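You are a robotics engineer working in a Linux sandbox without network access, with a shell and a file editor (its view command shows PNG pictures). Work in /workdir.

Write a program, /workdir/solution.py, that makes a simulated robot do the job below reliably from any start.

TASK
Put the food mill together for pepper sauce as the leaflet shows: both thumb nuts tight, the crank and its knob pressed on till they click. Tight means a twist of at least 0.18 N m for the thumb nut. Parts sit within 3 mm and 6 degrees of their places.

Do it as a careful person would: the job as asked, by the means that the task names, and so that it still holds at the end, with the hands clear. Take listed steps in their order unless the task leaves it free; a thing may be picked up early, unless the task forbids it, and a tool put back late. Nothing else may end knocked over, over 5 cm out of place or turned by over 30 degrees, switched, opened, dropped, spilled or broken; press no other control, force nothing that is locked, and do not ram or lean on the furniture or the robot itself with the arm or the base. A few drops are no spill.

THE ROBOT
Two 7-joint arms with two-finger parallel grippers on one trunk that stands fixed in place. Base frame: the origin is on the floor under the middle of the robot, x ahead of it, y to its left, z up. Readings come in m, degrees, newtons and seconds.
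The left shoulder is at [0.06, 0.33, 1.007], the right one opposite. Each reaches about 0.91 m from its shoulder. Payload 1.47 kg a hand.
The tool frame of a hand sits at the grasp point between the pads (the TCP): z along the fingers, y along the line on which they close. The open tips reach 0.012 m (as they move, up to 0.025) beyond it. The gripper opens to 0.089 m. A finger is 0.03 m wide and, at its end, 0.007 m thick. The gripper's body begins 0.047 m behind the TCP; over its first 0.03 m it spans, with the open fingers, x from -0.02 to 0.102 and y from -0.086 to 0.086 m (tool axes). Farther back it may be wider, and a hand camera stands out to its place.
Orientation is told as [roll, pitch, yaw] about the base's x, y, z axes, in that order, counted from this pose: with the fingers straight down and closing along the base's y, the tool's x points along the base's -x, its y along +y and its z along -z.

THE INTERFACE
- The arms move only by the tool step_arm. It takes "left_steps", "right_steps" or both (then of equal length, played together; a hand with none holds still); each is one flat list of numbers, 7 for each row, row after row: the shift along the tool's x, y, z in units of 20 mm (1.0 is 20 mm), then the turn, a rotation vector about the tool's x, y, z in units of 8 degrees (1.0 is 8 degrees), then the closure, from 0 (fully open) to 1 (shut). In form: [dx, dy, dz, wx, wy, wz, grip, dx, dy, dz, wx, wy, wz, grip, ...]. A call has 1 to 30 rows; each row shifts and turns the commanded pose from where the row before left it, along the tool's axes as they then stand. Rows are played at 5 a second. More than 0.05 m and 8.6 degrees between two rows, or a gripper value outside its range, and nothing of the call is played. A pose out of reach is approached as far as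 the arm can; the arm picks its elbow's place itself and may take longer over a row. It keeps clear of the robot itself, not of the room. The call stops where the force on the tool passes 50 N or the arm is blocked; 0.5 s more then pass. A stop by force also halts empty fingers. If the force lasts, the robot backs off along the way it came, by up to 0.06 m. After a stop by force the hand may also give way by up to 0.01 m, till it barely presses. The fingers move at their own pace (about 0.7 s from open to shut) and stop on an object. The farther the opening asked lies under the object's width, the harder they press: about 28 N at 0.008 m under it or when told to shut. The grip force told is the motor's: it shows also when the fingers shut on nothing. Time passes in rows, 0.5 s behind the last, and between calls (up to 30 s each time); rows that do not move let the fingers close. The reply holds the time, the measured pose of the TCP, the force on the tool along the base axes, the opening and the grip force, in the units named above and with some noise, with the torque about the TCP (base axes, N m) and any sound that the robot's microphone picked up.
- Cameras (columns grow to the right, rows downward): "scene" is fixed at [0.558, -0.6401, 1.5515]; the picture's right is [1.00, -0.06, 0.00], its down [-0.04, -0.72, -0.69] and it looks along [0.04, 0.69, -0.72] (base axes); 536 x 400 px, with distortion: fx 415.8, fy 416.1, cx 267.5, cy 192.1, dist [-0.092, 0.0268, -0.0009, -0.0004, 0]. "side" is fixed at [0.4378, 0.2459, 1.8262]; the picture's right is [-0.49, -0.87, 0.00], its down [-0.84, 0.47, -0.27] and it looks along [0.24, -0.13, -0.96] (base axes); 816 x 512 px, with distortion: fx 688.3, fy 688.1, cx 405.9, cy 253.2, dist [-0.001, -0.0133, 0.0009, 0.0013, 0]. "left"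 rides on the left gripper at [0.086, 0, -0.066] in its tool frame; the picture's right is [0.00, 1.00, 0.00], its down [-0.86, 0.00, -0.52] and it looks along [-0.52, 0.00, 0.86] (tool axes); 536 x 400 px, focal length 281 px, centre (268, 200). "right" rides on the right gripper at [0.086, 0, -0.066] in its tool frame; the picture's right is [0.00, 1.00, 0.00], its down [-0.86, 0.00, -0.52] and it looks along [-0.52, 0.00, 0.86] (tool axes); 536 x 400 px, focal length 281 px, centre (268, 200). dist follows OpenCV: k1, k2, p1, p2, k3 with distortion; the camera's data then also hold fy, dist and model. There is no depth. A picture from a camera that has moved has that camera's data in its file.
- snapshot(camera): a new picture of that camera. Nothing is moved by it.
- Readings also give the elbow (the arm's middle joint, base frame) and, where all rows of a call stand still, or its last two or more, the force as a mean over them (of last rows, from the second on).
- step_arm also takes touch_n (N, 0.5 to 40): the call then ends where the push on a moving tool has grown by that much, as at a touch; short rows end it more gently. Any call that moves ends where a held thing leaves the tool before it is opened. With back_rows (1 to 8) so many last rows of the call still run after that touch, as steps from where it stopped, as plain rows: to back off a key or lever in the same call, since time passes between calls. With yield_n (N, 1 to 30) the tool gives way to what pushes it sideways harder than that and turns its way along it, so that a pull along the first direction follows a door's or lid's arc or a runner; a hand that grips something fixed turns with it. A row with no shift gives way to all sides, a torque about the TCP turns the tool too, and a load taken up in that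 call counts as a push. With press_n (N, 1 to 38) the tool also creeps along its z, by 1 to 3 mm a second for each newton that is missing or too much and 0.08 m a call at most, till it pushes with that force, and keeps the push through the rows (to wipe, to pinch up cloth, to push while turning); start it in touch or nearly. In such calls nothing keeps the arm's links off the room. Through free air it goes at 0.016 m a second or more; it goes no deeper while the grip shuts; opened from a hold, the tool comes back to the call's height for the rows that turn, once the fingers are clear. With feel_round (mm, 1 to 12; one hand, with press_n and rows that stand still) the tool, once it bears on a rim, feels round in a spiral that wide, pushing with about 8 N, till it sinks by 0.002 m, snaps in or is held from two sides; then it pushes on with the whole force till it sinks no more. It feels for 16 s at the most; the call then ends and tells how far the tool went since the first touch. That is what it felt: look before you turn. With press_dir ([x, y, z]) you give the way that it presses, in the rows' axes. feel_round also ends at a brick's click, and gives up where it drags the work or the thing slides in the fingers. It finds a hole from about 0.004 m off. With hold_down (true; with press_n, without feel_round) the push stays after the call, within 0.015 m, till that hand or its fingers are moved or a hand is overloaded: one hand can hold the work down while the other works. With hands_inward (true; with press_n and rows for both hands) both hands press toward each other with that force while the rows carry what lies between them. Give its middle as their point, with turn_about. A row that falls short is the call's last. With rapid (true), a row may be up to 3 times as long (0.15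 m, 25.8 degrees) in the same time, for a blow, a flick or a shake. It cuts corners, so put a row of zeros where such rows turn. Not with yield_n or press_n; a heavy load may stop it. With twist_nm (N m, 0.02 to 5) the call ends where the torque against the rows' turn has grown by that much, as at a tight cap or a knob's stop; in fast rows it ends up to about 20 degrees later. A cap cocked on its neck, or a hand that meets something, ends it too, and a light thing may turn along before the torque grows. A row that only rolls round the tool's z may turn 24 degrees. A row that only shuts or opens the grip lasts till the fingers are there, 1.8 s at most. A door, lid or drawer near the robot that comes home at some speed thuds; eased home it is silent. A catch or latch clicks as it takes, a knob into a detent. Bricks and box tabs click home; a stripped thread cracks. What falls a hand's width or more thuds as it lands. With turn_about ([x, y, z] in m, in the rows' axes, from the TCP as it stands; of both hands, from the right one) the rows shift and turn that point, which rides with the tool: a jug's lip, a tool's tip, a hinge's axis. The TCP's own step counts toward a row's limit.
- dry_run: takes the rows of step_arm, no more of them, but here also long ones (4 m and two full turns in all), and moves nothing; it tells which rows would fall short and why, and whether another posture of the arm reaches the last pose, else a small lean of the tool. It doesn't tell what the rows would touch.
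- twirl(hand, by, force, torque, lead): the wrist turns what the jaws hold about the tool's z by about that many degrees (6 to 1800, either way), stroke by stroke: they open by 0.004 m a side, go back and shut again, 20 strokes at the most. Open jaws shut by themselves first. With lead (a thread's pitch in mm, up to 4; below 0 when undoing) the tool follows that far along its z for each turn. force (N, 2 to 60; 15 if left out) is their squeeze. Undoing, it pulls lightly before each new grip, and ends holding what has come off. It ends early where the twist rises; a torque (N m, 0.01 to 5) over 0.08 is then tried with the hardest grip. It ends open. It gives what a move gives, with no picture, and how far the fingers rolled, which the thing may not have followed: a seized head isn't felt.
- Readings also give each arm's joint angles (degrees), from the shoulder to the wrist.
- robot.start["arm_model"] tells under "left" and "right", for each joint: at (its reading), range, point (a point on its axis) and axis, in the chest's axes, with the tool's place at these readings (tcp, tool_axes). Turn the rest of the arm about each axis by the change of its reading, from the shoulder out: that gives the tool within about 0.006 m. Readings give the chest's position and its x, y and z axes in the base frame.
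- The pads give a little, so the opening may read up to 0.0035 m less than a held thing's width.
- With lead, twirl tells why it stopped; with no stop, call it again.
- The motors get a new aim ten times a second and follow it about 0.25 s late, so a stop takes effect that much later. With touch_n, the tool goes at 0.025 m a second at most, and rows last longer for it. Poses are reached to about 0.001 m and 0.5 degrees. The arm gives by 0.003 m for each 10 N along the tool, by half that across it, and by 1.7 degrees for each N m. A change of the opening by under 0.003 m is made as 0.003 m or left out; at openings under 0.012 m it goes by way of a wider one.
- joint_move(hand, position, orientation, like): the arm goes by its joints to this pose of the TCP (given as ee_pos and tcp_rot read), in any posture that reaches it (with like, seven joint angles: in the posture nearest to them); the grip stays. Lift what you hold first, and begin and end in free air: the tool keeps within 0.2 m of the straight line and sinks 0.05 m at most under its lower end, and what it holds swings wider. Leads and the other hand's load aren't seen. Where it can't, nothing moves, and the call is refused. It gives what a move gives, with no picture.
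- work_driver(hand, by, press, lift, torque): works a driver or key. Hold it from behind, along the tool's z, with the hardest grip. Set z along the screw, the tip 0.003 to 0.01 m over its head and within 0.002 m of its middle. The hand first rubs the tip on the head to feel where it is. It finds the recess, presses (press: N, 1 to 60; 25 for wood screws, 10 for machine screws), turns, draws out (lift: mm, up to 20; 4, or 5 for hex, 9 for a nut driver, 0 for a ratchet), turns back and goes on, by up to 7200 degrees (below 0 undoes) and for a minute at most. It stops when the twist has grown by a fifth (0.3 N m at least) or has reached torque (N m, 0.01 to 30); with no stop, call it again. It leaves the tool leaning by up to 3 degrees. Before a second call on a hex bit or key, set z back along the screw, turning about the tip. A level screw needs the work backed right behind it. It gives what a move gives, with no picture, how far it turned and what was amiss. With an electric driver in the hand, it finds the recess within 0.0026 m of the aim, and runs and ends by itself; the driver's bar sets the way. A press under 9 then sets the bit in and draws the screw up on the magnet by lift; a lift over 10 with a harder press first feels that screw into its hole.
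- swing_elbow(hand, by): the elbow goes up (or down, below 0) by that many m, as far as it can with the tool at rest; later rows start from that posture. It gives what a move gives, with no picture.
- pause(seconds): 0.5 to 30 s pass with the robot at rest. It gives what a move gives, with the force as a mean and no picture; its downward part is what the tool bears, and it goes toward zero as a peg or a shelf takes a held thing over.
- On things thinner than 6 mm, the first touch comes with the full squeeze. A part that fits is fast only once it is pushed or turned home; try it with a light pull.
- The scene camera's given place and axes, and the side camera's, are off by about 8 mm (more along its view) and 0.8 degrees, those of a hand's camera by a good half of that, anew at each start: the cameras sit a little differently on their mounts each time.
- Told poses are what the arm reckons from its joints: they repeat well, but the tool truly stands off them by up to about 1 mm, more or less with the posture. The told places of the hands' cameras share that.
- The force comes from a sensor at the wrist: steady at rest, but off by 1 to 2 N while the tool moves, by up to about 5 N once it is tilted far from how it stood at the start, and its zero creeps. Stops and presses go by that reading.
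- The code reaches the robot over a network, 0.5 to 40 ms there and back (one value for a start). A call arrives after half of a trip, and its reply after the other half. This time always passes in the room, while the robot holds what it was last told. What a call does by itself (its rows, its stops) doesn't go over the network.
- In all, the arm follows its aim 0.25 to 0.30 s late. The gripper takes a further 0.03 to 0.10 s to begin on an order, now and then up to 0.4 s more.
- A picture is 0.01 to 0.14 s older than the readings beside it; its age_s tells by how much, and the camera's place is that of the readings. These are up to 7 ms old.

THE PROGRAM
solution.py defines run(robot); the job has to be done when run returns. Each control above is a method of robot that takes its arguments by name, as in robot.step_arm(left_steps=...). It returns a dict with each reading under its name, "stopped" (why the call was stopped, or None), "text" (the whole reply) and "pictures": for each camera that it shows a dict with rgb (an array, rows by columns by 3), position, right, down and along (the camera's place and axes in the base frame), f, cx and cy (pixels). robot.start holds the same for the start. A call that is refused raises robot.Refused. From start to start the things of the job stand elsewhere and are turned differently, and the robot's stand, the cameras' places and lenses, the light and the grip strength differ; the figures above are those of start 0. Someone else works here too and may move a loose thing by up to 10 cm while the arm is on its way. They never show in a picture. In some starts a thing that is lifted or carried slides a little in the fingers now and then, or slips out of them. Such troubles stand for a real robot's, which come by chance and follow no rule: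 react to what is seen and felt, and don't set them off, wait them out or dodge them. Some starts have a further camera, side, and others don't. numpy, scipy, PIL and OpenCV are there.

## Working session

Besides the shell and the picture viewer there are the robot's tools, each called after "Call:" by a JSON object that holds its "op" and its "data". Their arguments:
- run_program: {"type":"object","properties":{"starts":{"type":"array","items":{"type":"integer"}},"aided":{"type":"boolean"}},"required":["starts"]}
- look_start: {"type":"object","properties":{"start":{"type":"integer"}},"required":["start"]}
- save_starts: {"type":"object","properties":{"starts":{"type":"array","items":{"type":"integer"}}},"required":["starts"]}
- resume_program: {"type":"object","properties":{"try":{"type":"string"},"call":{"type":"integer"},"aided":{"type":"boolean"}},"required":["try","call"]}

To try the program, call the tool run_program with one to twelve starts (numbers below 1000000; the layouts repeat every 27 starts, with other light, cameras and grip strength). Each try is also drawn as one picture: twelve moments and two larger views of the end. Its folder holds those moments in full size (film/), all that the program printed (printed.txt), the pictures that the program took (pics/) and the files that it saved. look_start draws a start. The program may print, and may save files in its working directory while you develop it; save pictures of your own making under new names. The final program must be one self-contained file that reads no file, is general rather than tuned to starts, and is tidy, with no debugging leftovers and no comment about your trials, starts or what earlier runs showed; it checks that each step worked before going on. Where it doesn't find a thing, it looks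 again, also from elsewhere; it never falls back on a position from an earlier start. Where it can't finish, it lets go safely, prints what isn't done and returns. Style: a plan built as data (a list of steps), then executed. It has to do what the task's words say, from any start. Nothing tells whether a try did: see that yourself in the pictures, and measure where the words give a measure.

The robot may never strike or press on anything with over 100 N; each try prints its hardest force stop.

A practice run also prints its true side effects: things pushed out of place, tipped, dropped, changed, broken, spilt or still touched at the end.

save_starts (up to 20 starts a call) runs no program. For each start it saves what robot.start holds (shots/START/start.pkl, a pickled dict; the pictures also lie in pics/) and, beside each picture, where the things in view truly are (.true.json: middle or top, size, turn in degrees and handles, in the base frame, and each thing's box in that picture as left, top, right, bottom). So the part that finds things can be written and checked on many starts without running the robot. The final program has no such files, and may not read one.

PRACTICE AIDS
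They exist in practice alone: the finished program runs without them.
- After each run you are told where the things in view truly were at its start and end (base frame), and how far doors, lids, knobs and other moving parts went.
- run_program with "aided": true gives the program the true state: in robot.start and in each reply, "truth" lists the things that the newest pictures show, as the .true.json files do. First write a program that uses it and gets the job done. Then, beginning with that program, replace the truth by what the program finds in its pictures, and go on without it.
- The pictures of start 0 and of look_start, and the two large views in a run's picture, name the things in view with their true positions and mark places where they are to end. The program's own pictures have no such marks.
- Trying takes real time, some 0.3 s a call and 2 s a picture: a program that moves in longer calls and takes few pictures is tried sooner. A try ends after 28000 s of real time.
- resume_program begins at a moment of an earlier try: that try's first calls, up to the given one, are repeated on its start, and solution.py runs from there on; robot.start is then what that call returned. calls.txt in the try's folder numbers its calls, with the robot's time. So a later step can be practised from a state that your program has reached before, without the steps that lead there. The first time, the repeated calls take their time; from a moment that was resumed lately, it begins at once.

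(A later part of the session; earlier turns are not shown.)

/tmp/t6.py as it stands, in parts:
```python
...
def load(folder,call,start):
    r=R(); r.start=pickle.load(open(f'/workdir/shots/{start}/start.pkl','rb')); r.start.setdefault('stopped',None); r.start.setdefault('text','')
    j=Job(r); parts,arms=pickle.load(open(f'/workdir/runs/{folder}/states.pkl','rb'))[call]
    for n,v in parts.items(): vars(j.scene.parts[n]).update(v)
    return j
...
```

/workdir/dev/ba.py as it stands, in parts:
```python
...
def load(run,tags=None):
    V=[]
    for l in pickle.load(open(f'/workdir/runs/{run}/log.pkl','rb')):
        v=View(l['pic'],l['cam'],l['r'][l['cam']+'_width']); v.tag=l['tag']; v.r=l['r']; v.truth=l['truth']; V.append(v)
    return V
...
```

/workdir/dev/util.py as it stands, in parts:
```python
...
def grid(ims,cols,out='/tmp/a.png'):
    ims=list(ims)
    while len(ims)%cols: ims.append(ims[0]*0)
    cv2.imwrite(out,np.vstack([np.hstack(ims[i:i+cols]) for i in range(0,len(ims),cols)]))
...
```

```bash
cd /workdir && cat src/f_job.py
```

```text
# ---------------------------------------------------------------- the job

@dataclass(frozen=True)
class Seat:
    """Where a part comes to rest when it is put on. Lengths in mm."""
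    base: str
    at: tuple               # in the base's frame
    depth: float            # from where it can first touch anything down to its rest
    studs: float = 0.0      # height over its rest at which it has to find the studs
    twist: float = 0.0      # turn that starts it on a thread
    travel: float = 0.0     # by which it then sinks as it is screwed or pressed home


KINDS = {"bowl": BOWL, "cross bar": BAR, "paddle": PADDLE, "sieve disc": DISC, "left nut": NUT,
         "right nut": NUT, "knob": KNOB, "sleeve": SLEEVE, "crank": CRANK}
SEATS = {
    "sieve disc": Seat("bowl", (0, 0, 59.5), depth=95),
    "paddle": Seat("sieve disc", (0, 0, 2.6), depth=22),
    "sleeve": Seat("paddle", (0, 0, 45.2), depth=74),
    "cross bar": Seat("bowl", (0, 0, EAR_Z), depth=50, studs=19.5),
    "left nut": Seat("bowl", (-STUD_X, 0, 146.8), depth=4, twist=45, travel=6),
    "right nut": Seat("bowl", (STUD_X, 0, 146.8), depth=4, twist=45, travel=6),
    "crank": Seat("cross bar", (0, 0, 34.4), depth=16, travel=1.5),
    "knob": Seat("crank", (CRANK_PIN_X, 0, 6.3), depth=17, travel=1.5),
}
# From where each hand looks over the table: x, y, azimuth, tilt.
OVER_THE_MILL = (0.66, 0.11, -20, 30)
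VIEWPOINTS = {"right": [(0.72, -0.18, 0, 30), (0.59, -0.20, 0, 24)],
              "left": [(0.72, 0.32, 0, 30), (0.59, 0.33, 0, 24), OVER_THE_MILL]}
THREAD_PITCH = 1 * MM
TIGHT_TWIST = 0.21                      # N m
PUSH_FORCES = (10, 17, 24, 31, 38)      # N
ATTEMPTS = 12


class Job:
    def __init__(self, robot):
        self.arms = {side: Arm(robot, side) for side in VIEWPOINTS}
        self.scene = Scene(KINDS)
        self.mill_place = None

    def planner(self, part):
        return Planner(self.scene, list(self.arms.values()), part)

    # ---- getting about

    def aloft(self, arm, tool):
        """The pose, raised as far as needed for the hand and its load to pass over everything."""
        lowest = apply(tool, arm.bulk())[:, 2].min()
        return raised(tool, max(self.scene.top(but=arm.load) + HEADROOM - lowest, 0))

    def fly(self, arm, goal, opening=None):
        """Go up, across and down to goal: empty over everything, with a load no higher than it takes."""
        ends = np.array([[*pose[:3, 3], heading(pose[:3, 0]), tilt_of(pose)] for pose in (arm.pose, goal)])
        change = ends[1] - ends[0]
        stations = np.linspace(*ends, int(max(norm(change[:2]) / arm.pace, norm(change[3:]) / 8)) + 2)
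        tools = [shift(station[:3]) @ attitude(*station[3:]) for station in stations]
        if arm.load:
            relief, bulk = Relief(self.scene.known(but=arm.load), arm.pace), arm.bulk()
            heights = [tool[2, 3] + HEADROOM - relief.clearance(apply(tool, bulk)) for tool in tools]
        else:
            heights = [self.aloft(arm, tool)[2, 3] for tool in tools]
        heights = maximum_filter1d(heights, 3)
        heights[[0, -1]] = np.maximum(heights[[0, -1]], ends[:, 2])
        stations[:, 2] = np.minimum(np.maximum.accumulate(heights), np.maximum.accumulate(heights[::-1])[::-1])
        arm.move(*(arm.within_reach(station[:3], *station[3:]) for station in stations))
        if opening is not None:
            arm.set_opening(opening)
        if apart(arm.aim, goal) > MM or angle_between(arm.aim, goal) > 0.5:
            arm.move(goal)

    def park(self, but=None):
        for arm in self.arms.values():
            if arm is not but and apart(arm.pose, arm.home) > 0.02:
                self.fly(arm, arm.home)

    def travel(self, arm, goal, opening=None):
        self.park(but=arm)
        if arm.wound_up and not arm.load:
            self.park()
            arm.unfold()
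        self.fly(arm, goal, opening)

    # ---- looking

    def look_from(self, side, x, y, azimuth, tilt):
        arm = self.arms[side]
        goal = self.aloft(arm, arm.within_reach([x, y, TABLE + 0.275], azimuth, tilt))
        self.travel(arm, goal, None if arm.load else FULL_OPENING)
        return arm.look()

    def lookouts(self, near, inwards):
        """Pictures from the viewpoints, nearest to a point first, moved inward (1), outward (-1) or not (0)."""
        busy = [side for side, arm in self.arms.items() if arm.load]
        places = [(side, *place) for side in busy or VIEWPOINTS for place in VIEWPOINTS[side]]
        places.sort(key=lambda place: np.hypot(place[1] + 0.04 - near[0], place[2] - near[1]))
        for inward, (side, x, y, azimuth, tilt) in itertools.product(inwards, places):
            aside = -inward * np.sign(y)
            yield self.look_from(side, x, y + 0.17 * aside, azimuth + 20 * aside, tilt)

    def look_at_mill(self, arm):
        """Take a picture and bring the mill and the hand's load up to date."""
        scene, view = self.scene, arm.look()
        if arm.load:
            scene.track_held(arm, view)
        if not scene.track_mill(view):
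            found = any(scene.spot_mill(view) for view in self.lookouts(scene.bowl.pose[:3, 3], (1, 0, -1)))
            raise Trouble("the bowl isn't where it was" if found else "the bowl is nowhere to be seen")
        return view

    def check_fitted(self, arm, part):
        if not self.scene.track_fitted(part, self.look_at_mill(arm)):
            part.lose()
            raise Trouble(f"the {part.name} doesn't show on its seat")

    def seat_pose(self, part, turned_as):
        """The part's pose on its seat: of those that look alike, the one that is turned most like a given one."""
        seat, repeat = SEATS[part.name], part.kind.repeat
        place = apply(self.scene.parts[seat.base].pose, np.array(seat.at) * MM) - UP * part.sunk
        turn, ahead = heading(turned_as[:3, 0]), heading(self.scene.bowl.pose[:3, 0])
        return shift(place) @ yaw(turn + wrap(ahead - turn, repeat) if repeat else turn)

    def found_on_seat(self, part):
        """Look closely at a missing part's seat. Tells whether the part is on it."""
        pose = self.seat_pose(part, self.scene.bowl.pose)
        access = self.planner(part).carry(pose, pose)
        if not access:
            return False
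        self.travel(access.arm, raised(pose @ access.grip, 0.06), FULL_OPENING)
        return self.scene.spot_fitted(part, self.look_at_mill(access.arm), pose)

    def find(self, part):
        def found_on_table(inward):
            return self.scene.spot(part, list(self.lookouts(part.last_seen, [inward])))

        if not (found_on_table(0) or part.strayed and self.found_on_seat(part) or any(map(found_on_table, (1, -1)))):
            raise DeadEnd(f"the {part.name} is nowhere to be seen")

    # ---- handling

    def reach_round(self, arm, part, tool):
        """Lower the open fingers to either side of a part."""
        arm.move(clear_of(part, tool, 0.015), within=0.001)
        if arm.feel(tool, force=6):
            raise Trouble(f"the fingers met something on their way round the {part.name}")

    def close_on(self, arm, part):
        arm.set_opening(0)
        if abs(arm.opening - part.kind.width) > 0.003:
            part.strayed = True
            raise Trouble(f"the fingers didn't get hold of the {part.name}")

    def let_go(self, arm, part):
        arm.load = None
        arm.set_opening(part.kind.width + SPARE)
        arm.move(clear_of(part, arm.pose, 0.02))

    def take(self, part, carry):
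        arm, planned = carry.arm, part.pose
        self.travel(arm, clear_of(part, planned @ carry.grip, 0.03), part.kind.width + SPARE)
        view = arm.look()
        if not self.scene.track_loose(part, view):
            part.lose()
            raise Trouble(f"the {part.name} isn't where it was")
        self.scene.review(view)
        if (apart(planned, part.pose) > 0.025 or angle_between(planned, part.pose) > 25
                or self.planner(part).grip_cost(arm, part.pose, carry.grip) == np.inf):
            raise Trouble(f"the {part.name} needs another grip")
        self.reach_round(arm, part, part.pose @ carry.grip)
        self.close_on(arm, part)
        arm.load, arm.load_in_tool, part.sunk = part, inv(carry.grip), 0.0

    def set_down(self, carry):
        arm, part, tool = carry.arm, carry.arm.load, carry.goal @ carry.grip
        self.travel(arm, raised(tool, HEADROOM))
        arm.feel(raised(tool, -0.008), force=4)
        self.let_go(arm, part)
        part.pose = settled(part.kind, carry.goal)
        if not self.scene.track_loose(part, arm.look()):
            part.lose()

    def line_up(self, arm):
        """Bring the hand's load straight over its seat. Gives the tool's pose with the load seated."""
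        part, seat = arm.load, SEATS[arm.load.name]
        for _ in range(4):
            view = self.look_at_mill(arm)
            if seat.base == "crank":
                self.scene.track_fitted(self.scene.parts[seat.base], view)
            tool = self.seat_pose(part, part.pose) @ inv(arm.load_in_tool)
            if Relief(self.scene.known(but=part), 0.002).clearance(apply(tool, hand_skin(part.kind.width))) < -MM:
                raise Trouble(f"the {part.name} can't be put on as it lies in the fingers")
            hover = raised(tool, (seat.depth + 6) * MM)
            if apart(arm.pose, hover) < 0.002 and angle_between(arm.pose, hover) < 2:
                break
            arm.move(hover, within=0.001)
        return tool

    def lower_onto_seat(self, arm):
        part, seat = arm.load, SEATS[arm.load.name]
        for _ in range(3):
            tool, hover = self.line_up(arm), arm.pose
            way = [raised(tool, (seat.depth + 2) * MM)]
            if seat.studs:
                axis, sway = self.seat_pose(part, part.pose)[:3, 3], (0, 0.7, 1.4, 0.7, 0, -0.7, -1.4, -0.7, 0, 0.7, 0)
                way += [raised(about(axis, yaw(a)) @ tool, (seat.studs - 0.6 * i) * MM) for i, a in enumerate(sway)]
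            arm.feel(*way, raised(tool, -0.005), force=8 if seat.studs else 4)
            part.clicked = arm.heard_click
            if seat.twist:
                self.turn(arm, part, seat.twist, TIGHT_TWIST, drift=-0.0015 * UP)
            self.look_at_mill(arm)
            seen_there = apart(part.pose, self.seat_pose(part, part.pose)) < 0.005 and lean(part.pose) < 6
            if part.clicked or seen_there and arm.pose[2, 3] < tool[2, 3] + 0.003:
                return
            if seat.twist:
                self.turn(arm, part, -seat.twist)
            arm.move(hover)
        raise Trouble(f"the {part.name} doesn't go down onto its seat")

    def slide_mill(self, carry):
        arm, bowl = carry.arm, self.scene.bowl
        self.travel(arm, clear_of(bowl, bowl.pose @ carry.grip, 0.03), BOWL.width + SPARE)
        self.look_at_mill(arm)
        self.reach_round(arm, bowl, bowl.pose @ carry.grip)
        self.close_on(arm, bowl)
        arm.feel(raised(arm.pose, 0.0015), raised(carry.goal @ carry.grip, 0.0015), force=25)
        reached = arm.pose @ inv(carry.grip)
        self.scene.move_mill(on_table(BOWL, shift(reached[:3, 3]) @ yaw(heading(reached[:3, 0]))))
        self.let_go(arm, bowl)
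        self.look_at_mill(arm)

    def restore_mill(self):
        """Slide the mill back to its place if it has left it."""
        bowl = self.scene.bowl
        if apart(bowl.pose, self.mill_place) > 0.025 or angle_between(bowl.pose, self.mill_place) > 15:
            for carry in self.planner(bowl).slides([self.mill_place]):
                self.slide_mill(carry)

    def next_move(self, part):
        """How to carry a loose part to its seat; failing that, how to stand it up or to lay it elsewhere."""
        planner, goal, twist = self.planner(part), self.seat_pose(part, part.pose), SEATS[part.name].twist
        if lean(part.pose) > 5:
            return planner.righting()
        return planner.carry(part.pose, goal, twist) or planner.relay(goal, twist)

    def room_for(self, part):
        """How to slide the mill away from a part, by no more than it takes for a hand to get at that part."""
        scene, start = self.scene, self.scene.bowl.pose
        goals = [shift(move) @ start for move in sorted(lattice((-0.12, 0, 0.04), (-0.24, 0.24, 0.04), (0, 0, 1)), key=norm)]
        least = max(apart(start, part.pose) + 0.02, 0.15)
        for carry in self.planner(scene.bowl).slides(goal for goal in goals if apart(goal, part.pose) > least):
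            scene.move_mill(carry.goal)
            helps = self.next_move(part)
            scene.move_mill(start)
            if helps:
                return carry
        part.lose()
        raise Trouble(f"no hand gets at the {part.name} where it lies")

    def fetch(self, part):
        """Find a part and pick it up; before that, make room, stand it up or lay it elsewhere if need be.

        Gives the way to carry it to its seat, or None if it is there already.
        """
        for _ in range(8):
            if part.pose is None:
                self.find(part)
            if part.fitted:
                return None
            carry = self.next_move(part)
            if not carry:
                self.slide_mill(self.room_for(part))
                continue
            self.take(part, carry)
            if not carry.detour:
                return carry
            self.set_down(carry)
        raise Trouble(f"the {part.name} doesn't stand ready")

    def turn(self, arm, nut, angle, twist=None, drift=np.zeros(3)):
        """Turn the hand clockwise round a nut, following its thread. Tells whether the twist grew by that much."""
        upright = lean(arm.aim) > 178
        centre, axis, step = (arm.aim[:3, 3], arm.aim[:3, 2], 23) if upright else (nut.pose[:3, 3], -UP, 8.4)
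        way = [shift((axis * THREAD_PITCH * angle / 360 + drift) * u) @ about(centre, spin(axis * angle * u)) @ arm.aim
               for u in np.linspace(0, 1, int(abs(angle) / step) + 2)[1:]]
        return arm.follow(way, **({"twist_nm": twist} if twist else {}))

    def recover(self):
        """Put down what a hand holds, and take the hands up from the work."""
        for arm in self.arms.values():
            if arm.load:
                part, hold = arm.load, inv(arm.load_in_tool)
                carry = next(self.planner(part).set_downs(arm, hold, settled(part.kind, part.pose)), None)
                if not carry:
                    raise DeadEnd(f"there is no room to put the {part.name} down")
                self.set_down(carry)
            elif arm.closure == 1 and arm.opening > 0.003:
                arm.set_opening(arm.opening + SPARE)
            self.fly(arm, self.aloft(arm, arm.pose))

    # ---- the steps

    def survey(self):
        for arm in self.arms.values():
            if arm.mount is None:
                arm.unfold()
        views = [self.look_from(side, *place) for side, places in VIEWPOINTS.items() for place in places]
        for part in self.scene.parts.values():
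            if part.pose is None and not self.scene.spot(part, views):
                self.find(part)
        left, right, shoulder = self.scene.parts["left nut"], self.scene.parts["right nut"], self.arms["left"].shoulder
        left.pose, right.pose = sorted((left.pose, right.pose), key=lambda pose: norm(pose[:3, 3] - shoulder))
        self.mill_place = self.scene.bowl.pose

    def put(self, name):
        part, seat = self.scene.parts[name], SEATS[name]
        carry = self.fetch(part)
        if carry:
            arm = carry.arm
            self.travel(arm, raised(carry.goal @ carry.grip, seat.depth * MM + HEADROOM))
            self.lower_onto_seat(arm)
            part.pose, part.fitted = self.seat_pose(part, part.pose), True
            self.let_go(arm, part)
            self.check_fitted(arm, part)
        self.restore_mill()

    def tighten(self, name):
        """Run a nut down, stroke by stroke, until it has twice resisted the twist that counts as tight."""
        self.put(name)
        nut, travel = self.scene.parts[name], SEATS[name].travel * MM
        arm, tilt, azimuth, stroke = self.planner(nut).strokes()
        hold, opening = grip(NUT, azimuth, tilt), NUT.width + SPARE
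        self.travel(arm, raised(shift(nut.pose[:3, 3]) @ hold, 0.03), opening)
        self.check_fitted(arm, nut)
        self.reach_round(arm, nut, shift(nut.pose[:3, 3]) @ hold)
        first, refusals = nut.pose, 0
        for _ in range(int(9 * 360 / stroke) + 4):
            self.check_fitted(arm, nut)
            tool = shift(nut.pose[:3, 3]) @ hold
            if apart(arm.pose, tool) > 0.001 or angle_between(arm.pose, tool) > 1:
                arm.move(tool)
            idle_twist = arm.twist
            self.close_on(arm, nut)
            if refusals == 2:
                break
            # The light bowl follows the fingers, so each stroke also leads it back to its place.
            drift = np.clip((first - nut.pose)[:3, 3] * [0.5, 0.5, 0], -0.0015, 0.0015)
            resisted = self.turn(arm, nut, stroke, max(TIGHT_TWIST - (arm.twist - idle_twist), 0.05), drift)
            turned = wrap(azimuth - heading(arm.pose[:3, 0]) - 120) + 120
            nut.sink(min(nut.sunk + THREAD_PITCH * turned / 360, travel))
            refusals = resisted * (refusals + 1 if turned < 55 else 1)
            arm.set_opening(opening)
            self.turn(arm, nut, -turned)
        else:
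            raise Trouble(f"the {name} doesn't get tight")
        bowl_before = self.scene.bowl.pose
        for _ in range(2):      # on until the pads slip or the bowl turns along
            if angle_between(bowl_before, self.scene.bowl.pose) < 2:
                self.turn(arm, nut, 25)
                self.look_at_mill(arm)
        self.let_go(arm, nut)
        if nut.sunk < travel - 0.002:
            raise Trouble(f"the {name} is stuck above the bar")

    def press(self, name):
        """Push on a part with the shut fingers, harder and harder, until it clicks."""
        self.put(name)
        part = self.scene.parts[name]
        if not part.clicked:
            arm, hold = self.planner(part).push()
            self.travel(arm, raised(shift(part.pose[:3, 3]) @ hold, 0.02), part.kind.width + SPARE)
            self.check_fitted(arm, part)
            tool = shift(part.pose[:3, 3]) @ hold
            arm.set_opening(0)
            if not arm.feel(raised(tool, 0.008), raised(tool, -0.008), force=3):
                raise Trouble(f"the fingers missed the {name}")
            for force in PUSH_FORCES:
                if arm.heard_click:
                    break
                sideways = ((tool - arm.pose)[:3, 3] + 0.3 * MM * arm.force) * [1, 1, 0]
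                arm.aim = arm.pose
                arm.follow([shift(np.clip(sideways, -0.002, 0.002)) @ arm.pose] * 5,
                           press_n=force, press_dir=(-arm.pose[2, :3]).tolist(), hold_down=True)
            part.clicked = arm.heard_click
            arm.move(raised(tool, 0.02))
        if not part.clicked:
            raise Trouble(f"the {name} didn't click")
        part.sink(SEATS[name].travel * MM)

    def straighten(self):
        """Turn the crank by its knob until it lies along the bar."""
        self.press("knob")
        crank, knob = self.scene.parts["crank"], self.scene.parts["knob"]
        access = self.planner(knob).carry(knob.pose, knob.pose)
        if not access:
            raise DeadEnd("no hand gets at the knob")
        arm = access.arm
        self.travel(arm, clear_of(knob, knob.pose @ access.grip, 0.03), KNOB.width + SPARE)
        for _ in range(4):
            self.check_fitted(arm, knob)
            hub = self.seat_pose(crank, crank.pose)
            askew = wrap(heading((knob.pose - hub)[:3, 3]) - heading(hub[:3, 0]))
            if abs(askew) < 2:
                return
            tool, motion = knob.pose @ access.grip, about(hub[:3, 3], yaw(-askew))
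            self.reach_round(arm, knob, tool)
            self.close_on(arm, knob)
            arm.move(motion @ tool)
            crank.pose, knob.pose = hub, motion @ knob.pose
            self.let_go(arm, knob)
        raise Trouble("the crank doesn't stay along the bar")


@dataclass(frozen=True)
class Step:
    text: str
    action: object
    arguments: tuple = ()


PLAN = [
    Step("find the parts", Job.survey),
    Step("put the sieve disc into the bowl", Job.put, ("sieve disc",)),
    Step("put the paddle on the disc's pin", Job.put, ("paddle",)),
    Step("put the sleeve on the shaft", Job.put, ("sleeve",)),
    Step("put the cross bar on", Job.put, ("cross bar",)),
    Step("start the left thumb nut", Job.put, ("left nut",)),
    Step("tighten the left thumb nut", Job.tighten, ("left nut",)),
    Step("start the right thumb nut", Job.put, ("right nut",)),
    Step("tighten the right thumb nut", Job.tighten, ("right nut",)),
    Step("put the crank on the shaft", Job.put, ("crank",)),
    Step("press the crank till it clicks", Job.press, ("crank",)),
    Step("put the knob on the crank", Job.put, ("knob",)),
    Step("press the knob till it clicks", Job.press, ("knob",)),
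    Step("see that the crank lies along the bar", Job.straighten),
    Step("take the hands clear", Job.park),
]


def carry_out(robot, job, step):
    """Attempt a step until it works, and print what gets in its way. Tells whether it worked."""
    for attempt in range(ATTEMPTS):
        try:
            if attempt:
                job.recover()
            step.action(job, *step.arguments)
        except (Trouble, robot.Refused) as trouble:
            print(f"  trouble: {trouble}")
            if isinstance(trouble, DeadEnd):
                break
        else:
            print(f"done: {step.text}")
            return True
    return False


def run(robot):
    job = Job(robot)
    for number, step in enumerate(PLAN):
        if not carry_out(robot, job, step):
            for way_out in (Step("let go", Job.recover), PLAN[-1]):
                carry_out(robot, job, way_out)
            print("not done:", "; ".join(rest.text for rest in PLAN[number:-1]))
            return
    print("The food mill is put together.")
```

```bash
cd /workdir && ls runs | tail -30 && for d in runs/026_*; do echo "== $d"; cat $d/printed.txt | head -40; done; cat dev/dbg.py dev/drop2.py dev/util.py dev/show.py dev/sub.py
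```

```text
023_start26
023_start4
023_start40
023_start41
023_start42
023_start7
024_start4
024_start43
024_start44
024_start45
024_start46
024_start47
024_start48
024_start49
024_start50
024_start51
024_start52
024_start53
025_start1
025_start10
025_start11
025_start2
025_start5
025_start6
026_start1
026_start10
026_start11
026_start2
026_start5
026_start6
== runs/026_start1
92 trouble: still held
111 trouble: the paddle slipped out of the fingers
128 trouble: no hand gets at the paddle where it lies
159 trouble: no hand gets at the paddle where it lies
190 trouble: no hand gets at the paddle where it lies
220 trouble: no hand gets at the paddle where it lies
234 not done: put the paddle on the disc's pin; put the sleeve on the shaft; put the cross bar on cpu 72s
== runs/026_start10
58 trouble: the sieve disc isn't where it was
122 trouble: the paddle slipped out of the fingers
170 trouble: the paddle slipped out of the fingers
187 trouble: no hand gets at the paddle where it lies
219 trouble: no hand gets at the paddle where it lies
251 trouble: no hand gets at the paddle where it lies
283 trouble: no hand gets at the paddle where it lies
296 not done: put the paddle on the disc's pin; put the sleeve on the shaft; put the cross bar on cpu 85s
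== runs/026_start11
60 trouble: the sieve disc isn't where it was
123 trouble: the paddle slipped out of the fingers
171 trouble: the paddle slipped out of the fingers
274 trouble: the cross bar slipped out of the fingers
318 trouble: the cross bar slipped out of the fingers
373 trouble: the cross bar slipped out of the fingers
451 trouble: the cross bar is nowhere to be seen
460 not done: put the cross bar on cpu 96s
== runs/026_start2
90 trouble: the bowl isn't where it was
143 trouble: the paddle slipped out of the fingers
193 trouble: the paddle slipped out of the fingers
271 trouble: the paddle is nowhere to be seen
284 not done: put the paddle on the disc's pin; put the sleeve on the shaft; put the cross bar on cpu 83s
== runs/026_start5
96 trouble: the paddle slipped out of the fingers
201 trouble: the fingers met something on their way round the paddle
216 trouble: the fingers met something on their way round the paddle
229 trouble: the fingers met something on their way round the paddle
242 trouble: the fingers met something on their way round the paddle
255 trouble: the fingers met something on their way round the paddle
261 not done: put the paddle on the disc's pin; put the sleeve on the shaft; put the cross bar on cpu 76s
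== runs/026_start6
63 trouble: the fingers didn't get hold of the sieve disc
70 trouble: the sieve disc needs another grip
137 trouble: the paddle slipped out of the fingers
186 trouble: the paddle slipped out of the fingers
292 trouble: the cross bar slipped out of the fingers
336 trouble: the cross bar slipped out of the fingers
382 trouble: the cross bar slipped out of the fingers
454 The food mill is put together. cpu 89s


# ======== debugging wrapper (not part of the final program)
import pickle as _pk, time as _tm, traceback as _tb
_N={'food mill bowl':BOWL,'sieve disc':DISC,'mill paddle':PADDLE,'spacer sleeve':SLEEVE,'cross bar':BAR,'thumb nut':NUT,'mill crank':CRANK,'crank knob':KNOB}
_S=dict(t=0,truth=[],log=[],f=None,job=None,n=0,tr=[])
def _d(*a): _S['f'].write(f"{_S['t']:.0f} "+' '.join(str(x) for x in a)+'\n'); _S['f'].flush()
def _v(x,k=1): return '['+' '.join(f'{y:.{k}f}' for y in x)+']'
def _err(part,pose):
    if pose is None: return ''
    c=part.kind.shape.corners; mid=(c.min(0)+c.max(0))/2
    if part.kind is PADDLE: mid[:2]=0
    p=apply(pose,mid); ts=[t for t in _S['truth'] or [] if _N.get(t['name']) is part.kind]
    if not ts: return f'at{_v(pose[:3,3]*1000,0)} yaw{heading(pose[:3,0]):.0f} lean{lean(pose):.1f}'
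    t=min(ts,key=lambda t:norm(p-t['centre']))
    return f"e{_v((p-t['centre'])*1000)}"+(f" a{wrap(heading(pose[:3,0])-t['yaw'],part.kind.repeat):.1f}" if part.kind.repeat else '')+(f" lean{lean(pose):.1f}/{t['tilt']}" if lean(pose)>.8 or t['tilt'] else '')
class _R:
    def __init__(s,r): s.r=r; s.start=r.start; s.Refused=r.Refused
    def __getattr__(s,k):
        def call(**kw):
            r=getattr(s.r,k)(**kw); _S['n']+=1; _S['t']=r.get('time_s',_S['t'])
            if k=='snapshot':
                _S['truth']=r.get('truth'); j=_S['job']; a=j.arms.get(kw['camera']); pic=dict(r['pictures'][kw['camera']])
                _S['log'].append(dict(tag=f"{_S['t']:.0f}s c{_S['n']}",cam=kw['camera'],pic=pic,truth=r.get('truth'),opening=a and a.opening,mount=a and a.mount,pose=a and a.pose,load=a and a.load and (a.load.name,a.load_in_tool),parts={n:(None if p.pose is None else p.pose.copy(),p.fitted) for n,p in j.scene.parts.items()}))
            else:
                side='left' if 'left_steps' in kw or kw.get('hand')=='left' else 'right'
                open('joints.txt','a').write(f"c{_S['n']} {k[:5]} {side[0]} {_v(np.array(r[side+'_ee_pos'])*1000,0)} {_v(r[side+'_tcp_rot'],0)} {_v(r[side+'_joint angles'],0)}\n")
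                ex=[l for l in r['text'].split('\n') if not l.startswith(('left_','right_','chest','time_s')) and 'joints allow' not in l]
                ex=[l.split('; the commanded')[0].replace('the force on the tool changed by as much as was asked','touch').replace('the torque grew by the amount asked','twist')[:200] for l in ex]
                if ex or 'press_n' in kw or 'twist_nm' in kw or 'touch_n' in kw: _d(f"  c{_S['n']}",side[0],{q:v for q,v in kw.items() if q in('press_n','twist_nm','touch_n')},_v(np.array(r[side+'_ee_pos'])*1000),'F',_v(r[side+'_wrist_force']),'Mz',r[side+'_moment'][2],'w',r[side+'_width'],r[side+'_grip_force'],*ex)
            return r
        return call
def _rec(name):
    f=getattr(Scene,name)
    def g(self,part,*a,**k): m=f(self,part,*a,**k); _S['m']=(part,m); return m
    setattr(Scene,name,g)
_rec('_near'); _rec('_anywhere')
_acc0=Scene._accept
def _acc(part,m,least): _S['m']=(part,m); return _acc0(part,m,least)
Scene._accept=staticmethod(_acc)
def _wrap(name):
    f=getattr(Scene,name)
    def g(self,*a,**k):
        t=_tm.process_time(); _S['m']=(self.bowl,Match(None,-1,-1))
        try: return f(self,*a,**k)
        finally: part,m=_S['m']; _d(f"  v{len(_S['log'])-1}",name,part.name,f'q{m.quality:.2f}/{m.shown:.2f}',_err(part,m.pose),f'{_tm.process_time()-t:.1f}s')
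    setattr(Scene,name,g)
for _n in dir(Scene):
    if _n.startswith(('track','spot')): _wrap(_n)
_init0=Job.__init__
def _init(self,robot): _init0(self,robot); _S['job']=self
Job.__init__=_init
_take0=Job.take
def _take(self,part,c): _d('take',part.name,c.arm.side,f'tilt{tilt_of(part.pose@c.grip):.0f}>{tilt_of(c.goal@c.grip):.0f} az{heading((part.pose@c.grip)[:3,0]):.0f}>{heading((c.goal@c.grip)[:3,0]):.0f} from{_v(part.pose[:3,3]*1000,0)} to{_v(c.goal[:3,3]*1000,0)} lean{lean(part.pose):.0f}>{lean(c.goal):.0f} cost{c.cost:.1f}'); return _take0(self,part,c)
Job.take=_take
_print=print
def print(*a):
    _d(f"c{_S['n']}",*a)
    if not a[0].startswith('done'): _S['tr'].append(f"{_S['t']:.0f} "+' '.join(a).strip()[:110])
    j=_S['job']; _S.setdefault('states',{})[_S['n']]=({n:{k:(v.copy() if isinstance(v,np.ndarray) else v) for k,v in vars(p).items() if k!='kind'} for n,p in j.scene.parts.items()},{s:(a.mount,a.closure,a.load and a.load.name,a.load_in_tool) for s,a in j.arms.items()})
_run0=run
def run(robot):
    _S.update(f=open('dbg.txt','w'),log=[],n=_S.get('n0',0),tr=[]); t=_tm.process_time()
    try:
        _run0(_R(robot))
        if robot.start.get('truth'): _pk.dump((robot.start['truth'],robot.snapshot(camera='scene').get('truth')),open('end.pkl','wb'))
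    except Exception: _d(_tb.format_exc()); raise
    finally: _pk.dump(_S['log'],open('log.pkl','wb')); _pk.dump(_S.get('states'),open('states.pkl','wb')); _print('\n'.join(_S['tr'][-12:]),f'cpu {_tm.process_time()-t:.0f}s')
def _resume(folder,call,step):
    parts,arms=_pk.load(open(f'/workdir/runs/{folder}/states.pkl','rb'))[call]; del PLAN[:step]; _S['n0']=call
    def init(self,robot):
        _init(self,robot)
        for n,v in parts.items(): vars(self.scene.parts[n]).update(v)
        for s,(m,c,l,h) in arms.items(): a=self.arms[s]; a.mount,a.closure,a.load,a.load_in_tool=m,c,l and self.scene.parts[l],h
    Job.__init__=init


# ======== recovery test: let parts go on their way
_LEFT=dict(_DROPS); _rng=np.random.default_rng()
_take1=Job.take
def _take2(self,part,c):
    _take1(self,part,c); _S['fresh']=not c.detour
Job.take=_take2
_follow0=Arm.follow
def _follow(self,poses,**o):
    if self.load and _S.pop('fresh',0) and _LEFT.get(self.load.name,0)>0 and len(poses)>6:
        _LEFT[self.load.name]-=1; part=self.load
        _follow0(self,poses[:_rng.integers(3,min(len(poses),18))]); self.load=None; self.set_opening(part.kind.width+.006)
        _d('RELEASED',part.name,_v(part.pose[:3,3]*1000,0)); self.load=part; self.set_opening(0)
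        raise Trouble('still held')
    return _follow0(self,poses,**o)
Arm.follow=_follow
PLAN[:]=[s for s in PLAN[:_LAST] if s.action is not Job.tighten]+[PLAN[-1]]
ATTEMPTS=6
import sys; sys.path.insert(0,'/workdir/dev')
from sol import *
import pickle,glob,time
np.set_printoptions(precision=2,suppress=True,linewidth=170)
NAMES={'food mill bowl':'bowl','sieve disc':'disc','mill paddle':'paddle','spacer sleeve':'sleeve','cross bar':'bar','thumb nut':'nut','mill crank':'crank','crank knob':'knob'}
SHAPES=dict(bowl=BOWL.shape,disc=DISC.shape,paddle=PADDLE.shape,sleeve=SLEEVE.shape,bar=BAR.shape,nut=NUT.shape,crank=CRANK.shape,knob=KNOB.shape)
def true_pose(t):
    k=NAMES[t['name']]; T=shift([*t['centre'][:2],t['foot_top_z'][0]])@yaw(t['yaw'])
    return k,T@shift({'bowl':[0,-.0485,0],'crank':[-.0305,0,0]}.get(k,[0,0,0]))
def six(T): return np.r_[T[:3,3]*1000,rotvec(T)]
def draw(v,things,sc=1,im=None):
    if im is None: im=cv2.resize(np.clip(v.image,0,255).astype(np.uint8)[:,:,::-1],None,fx=sc,fy=sc,interpolation=cv2.INTER_CUBIC)
    for sh,T in things:
        eye=apply(inv(T),v.camera[:3,3]); P,D=sh.outline(eye,4*norm(eye)/v.focal)
        for p in v.pixels(apply(T,P)): cv2.circle(im,tuple(int(x) for x in np.round(np.clip((p+.5)*sc-.5,-1e4,1e4)*16)),10,(0,255,0),-1,cv2.LINE_AA,4)
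    return im
def grid(ims,cols,out='/tmp/a.png'):
    ims=list(ims)
    while len(ims)%cols: ims.append(ims[0]*0)
    cv2.imwrite(out,np.vstack([np.hstack(ims[i:i+cols]) for i in range(0,len(ims),cols)]))
def replay(v):
    """scene and view as they stood when logged view v was taken"""
    sc=Scene(KINDS)
    for n,(p,f) in v['parts'].items(): sc.parts[n].pose,sc.parts[n].fitted=p,f
    return sc,View(v['pic'],v['opening'],v['mount'])
import sys; sys.path.insert(0,'/workdir/dev')
from util import *
# show.py run cols scale crop|- idx...
log=pickle.load(open(sorted(glob.glob(f'/workdir/runs/{sys.argv[1]}*/log.pkl'),key=len)[0],'rb'))
if len(sys.argv)<3: print([(i,e['tag']) for i,e in enumerate(log)]); sys.exit()
cols,sc=int(sys.argv[2]),float(sys.argv[3]); ims=[]
for i in sys.argv[5:]:
    e=log[int(i)]; im=e['pic']['rgb'][:,:,::-1]
    if sys.argv[4]!='-': x0,y0,x1,y1=map(int,sys.argv[4].split(',')); im=im[y0:y1,x0:x1]
    im=cv2.resize(im,None,fx=sc,fy=sc,interpolation=cv2.INTER_CUBIC); cv2.putText(im,f"{i} {e['tag']}",(4,14),0,.5,(0,255,255),1); ims.append(im)
grid(ims,cols)
def sub(f,a,b):
    import glob
    f=glob.glob(f'/workdir/src/{f}_*.py')[0] if len(f)==1 else f
    s=open(f).read(); assert s.count(a)==1,(f,s.count(a),a); open(f,'w').write(s.replace(a,b))
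def span(f,a,b,new):
    import glob
    f=glob.glob(f'/workdir/src/{f}_*.py')[0] if len(f)==1 else f
    s=open(f).read(); i=s.index(a); j=s.index(b,i+1) if b else len(s); open(f,'w').write(s[:i]+new+s[j:])
```

```bash
cd /workdir && grep -n -A60 RELEASED runs/026_start5/dbg.txt | cut -c1-200 | head -90; python3 dev/show.py 026_start5
```

```text
27:95 RELEASED paddle [701 176 904]
28-96 c42   trouble: the paddle slipped out of the fingers
29-113   v15 spot paddle q0.46/1.00 e[0.4 1.1 0.4] a-33.0 lean110.0/111 9.1s
30-129   v16 track_mill bowl q0.86/0.64 e[-0.3 -0.0 -0.8] a-0.3 0.2s
31-129   v16 spot_fitted paddle q0.33/1.00 e[-193.9 -317.5 95.4] a57.0 lean0.0/111 0.3s
32-146   v21 spot paddle q0.50/1.00 e[0.4 -0.0 0.3] a-33.1 lean110.0/111 9.3s
33-174   v26 spot paddle q0.60/1.00 e[-0.3 2.3 0.3] a-32.4 lean110.0/111 9.2s
34-174 take paddle left tilt50>50 az38>83 from[827 372 786] to[638 365 786] lean110>110 cost1.9
35-194   v27 track_loose paddle q0.65/0.44 e[1.4 0.5 0.3] a-35.1 lean110.0/111 1.6s
36-201   c97 l {'touch_n': 6} [883.7 410.7 808.3] F [0.1 -0.3 0.6] Mz 0.01 w 0.0241 0.0 stopped in row 18 (left hand): touch
37-201 c97   trouble: the fingers met something on their way round the paddle
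38-204 take paddle left tilt50>50 az35>80 from[827 373 785] to[637 365 786] lean110>110 cost1.9
39-207   v28 track_loose paddle q0.67/0.44 e[0.7 0.4 0.3] a-35.0 lean110.0/111 1.4s
40-216   c106 l {'touch_n': 6} [883.7 411.9 808.3] F [-0.1 0.2 0.1] Mz -0.03 w 0.0241 0.0 stopped in row 18 (left hand): touch
41-216 c106   trouble: the fingers met something on their way round the paddle
42-219 take paddle left tilt50>50 az35>80 from[828 372 785] to[637 365 786] lean110>110 cost1.9
43-222   v29 track_loose paddle q0.66/0.43 e[0.6 0.4 0.3] a-35.0 lean110.0/111 1.6s
44-229   c113 l {'touch_n': 6} [883.9 411.9 807.9] F [0.2 0.0 -0.1] Mz 0.0 w 0.0241 0.1 stopped in row 17 (left hand): touch
45-229 c113   trouble: the fingers met something on their way round the paddle
46-232 take paddle left tilt50>50 az35>80 from[828 372 785] to[637 365 786] lean110>110 cost1.9
47-235   v30 track_loose paddle q0.63/0.44 e[1.2 0.3 0.3] a-35.0 lean110.0/111 1.4s
48-242   c120 l {'touch_n': 6} [885.6 411.7 808.0] F [0.0 -0.2 0.0] Mz 0.01 w 0.0241 0.1 stopped in row 19 (left hand): touch
49-242 c120   trouble: the fingers met something on their way round the paddle
50-245 take paddle left tilt50>50 az35>80 from[829 372 785] to[637 365 786] lean110>110 cost1.9
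51-248   v31 track_loose paddle q0.64/0.44 e[0.4 -0.0 0.2] a-35.3 lean110.0/111 1.3s
52-255   c127 l {'touch_n': 6} [886.2 411.0 807.7] F [0.0 -0.1 -0.7] Mz -0.01 w 0.0241 0.2 stopped in row 19 (left hand): touch
53-255 c127   trouble: the fingers met something on their way round the paddle
54-258 c129 done: let go
55-261 c130 done: take the hands clear
56-261 c130 not done: put the paddle on the disc's pin; put the sleeve on the shaft; put the cross bar on
[(0, '11s c5'), (1, '13s c7'), (2, '19s c11'), (3, '21s c13'), (4, '23s c15'), (5, '59s c19'), (6, '70s c26'), (7, '71s c28'), (8, '78s c30'), (9, '81s c33'), (10, '85s c36'), (11, '101s c47'), (12, '104s c49'), (13, '105s c51'), (14, '111s c55'), (15, '113s c57'), (16, '129s c61'), (17, '131s c63'), (18, '134s c65'), (19, '136s c67'), (20, '144s c72'), (21, '146s c74'), (22, '162s c79'), (23, '165s c81'), (24, '167s c83'), (25, '173s c88'), (26, '174s c90'), (27, '194s c95'), (28, '207s c102'), (29, '222s c111'), (30, '235s c118'), (31, '248s c125')]
```

```bash
cd /workdir && for s in 1 10 2 11; do echo == $s; grep -n -A14 RELEASED runs/026_start$s/dbg.txt | cut -c1-170 | tail -16; done
```

```text
== 1
31-98 take paddle left tilt15>15 az-20>2 from[763 268 740] to[688 94 802] lean0>0 cost0.4
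32-100   v12 track_loose paddle q0.75/0.98 e[0.8 -0.3 0.0] a-0.0 0.2s
33-105   c53 l {'touch_n': 6} [762.5 267.8 853.4] F [0.6 -0.2 -0.2] Mz -0.01 w 0.024 0.0
34:110 RELEASED paddle [741 217 897]
35-111 c57   trouble: the paddle slipped out of the fingers
36-128   v17 spot paddle q0.76/0.88 e[0.6 0.3 -0.0] a0.3 9.5s
37-128 c72   trouble: no hand gets at the paddle where it lies
38-159   v22 spot paddle q0.75/0.87 e[0.7 -0.1 -0.0] a0.2 9.6s
39-159 c88   trouble: no hand gets at the paddle where it lies
40-190   v27 spot paddle q0.75/0.87 e[0.8 -0.2 0.0] a0.2 9.5s
41-190 c105   trouble: no hand gets at the paddle where it lies
42-220   v32 spot paddle q0.81/0.87 e[0.5 0.0 0.0] a0.1 9.2s
43-220 c121   trouble: no hand gets at the paddle where it lies
44-232 c123 done: let go
45-234 c124 done: take the hands clear
46-234 c124 not done: put the paddle on the disc's pin; put the sleeve on the shaft; put the cross bar on
== 10
35-140 take paddle left tilt15>15 az16>4 from[717 225 740] to[668 85 802] lean0>0 cost0.4
36-157   v22 track_loose paddle q0.78/0.97 e[1.3 -0.5 -0.0] a0.2 2.9s
37-165   c82 l {'touch_n': 6} [716.0 224.5 853.6] F [-0.2 0.1 0.2] Mz -0.01 w 0.0235 0.0
38:169 RELEASED paddle [710 207 905]
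39-170 c86   trouble: the paddle slipped out of the fingers
40-187   v27 spot paddle q0.55/1.00 e[-0.1 0.5 0.3] a6.5 lean110.0/111 9.2s
41-187 c101   trouble: no hand gets at the paddle where it lies
42-219   v32 spot paddle q0.55/1.00 e[0.4 0.7 0.3] a6.5 lean110.0/111 8.9s
43-219 c117   trouble: no hand gets at the paddle where it lies
44-251   v37 spot paddle q0.61/1.00 e[0.4 0.4 0.3] a6.7 lean110.0/111 8.7s
45-251 c133   trouble: no hand gets at the paddle where it lies
46-283   v42 spot paddle q0.55/1.00 e[0.2 0.7 0.3] a6.3 lean110.0/111 8.1s
47-283 c149   trouble: no hand gets at the paddle where it lies
48-294 c151 done: let go
49-296 c152 done: take the hands clear
50-296 c152 not done: put the paddle on the disc's pin; put the sleeve on the shaft; put the cross bar on
== 2
45-143 c65   trouble: the paddle slipped out of the fingers
46-162   v22 spot paddle q0.85/1.00 e[-0.7 0.3 -0.0] a0.6 9.2s
47-162 take paddle left tilt15>15 az3>-16 from[742 257 740] to[660 99 802] lean0>0 cost0.2
48-178   v23 track_loose paddle q0.79/0.97 e[-0.6 0.2 -0.0] a0.4 3.4s
49-186   c87 l {'touch_n': 6} [741.8 257.5 853.4] F [0.4 0.7 -0.4] Mz -0.03 w 0.0237 0.0
50:192 RELEASED paddle [678 134 892]
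51-193 c91   trouble: the paddle slipped out of the fingers
52-211   v28 spot paddle q0.28/0.59 e[-131.5 -20.4 -101.7] a6.7 lean110.0/18 9.1s
53-227   v29 track_mill bowl q0.85/0.64 e[-1.0 -0.2 -0.2] a-0.2 0.2s
54-227   v29 spot_fitted paddle q0.32/0.91 e[6.2 8.7 -6.0] a7.7 lean0.0/18 0.2s
55-243   v34 spot paddle q0.23/0.52 e[-86.2 -151.1 -101.7] a-13.9 lean110.0/18 10.0s
56-271   v39 spot paddle q0.00/0.00  8.1s
57-271 c136   trouble: the paddle is nowhere to be seen
58-282 c138 done: let go
59-284 c139 done: take the hands clear
60-284 c139 not done: put the paddle on the disc's pin; put the sleeve on the shaft; put the cross bar on
== 11
77-318 c174   trouble: the cross bar slipped out of the fingers
78-345   v49 spot cross bar q0.91/1.00 e[0.3 -0.6 0.5] a-0.3 5.7s
79-345 take cross bar right tilt15>15 az25>92 from[691 -33 740] to[640 93 871] lean0>0 cost7.0
80-360   v50 track_loose cross bar q0.89/0.69 e[-0.0 0.3 0.4] a-0.3 2.1s
81-366   c201 r {'touch_n': 6} [617.3 -65.5 768.9] F [-0.3 -0.4 0.5] Mz 0.03 w 0.0396 0.0
82:372 RELEASED cross bar [656 74 933]
83-373 c205   trouble: the cross bar slipped out of the fingers
84-397   v55 spot cross bar q0.43/0.65 e[-163.9 -231.5 -141.5] a13.1 lean0.0/7 5.4s
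85-410   v56 track_mill bowl q0.66/0.76 e[-0.4 -1.4 -0.3] a0.5 0.2s
86-410   v56 spot_fitted cross bar q0.47/0.99 e[-24.3 11.6 -10.9] a-0.2 lean0.0/7 0.2s
87-427   v61 spot cross bar q0.44/0.54 e[-141.8 21.6 -141.5] a13.0 lean0.0/7 5.2s
88-451   v66 spot cross bar q0.39/0.52 e[-164.3 -501.2 -141.5] a13.1 lean0.0/7 5.5s
89-451 c253   trouble: the cross bar is nowhere to be seen
90-458 c255 done: let go
91-460 c256 done: take the hands clear
92-460 c256 not done: put the cross bar on
```

```bash
cd /workdir && cat > /tmp/s.py <<'E'
import sys; sys.path.insert(0,'/workdir/dev')
from util import *
ims=[]
for run,idx in (('026_start5',[26,27]),('026_start1',[13,17]),('026_start2',[29]),('026_start11',[56])):
    log=pickle.load(open(f'/workdir/runs/{run}/log.pkl','rb'))
    for i in idx:
        im=log[i]['pic']['rgb'][:,:,::-1].copy(); cv2.putText(im,f'{run} {i}',(4,14),0,.5,(0,255,255),1); ims.append(im)
grid(ims,3)
E
python3 /tmp/s.py
```

```text
(no output)
```

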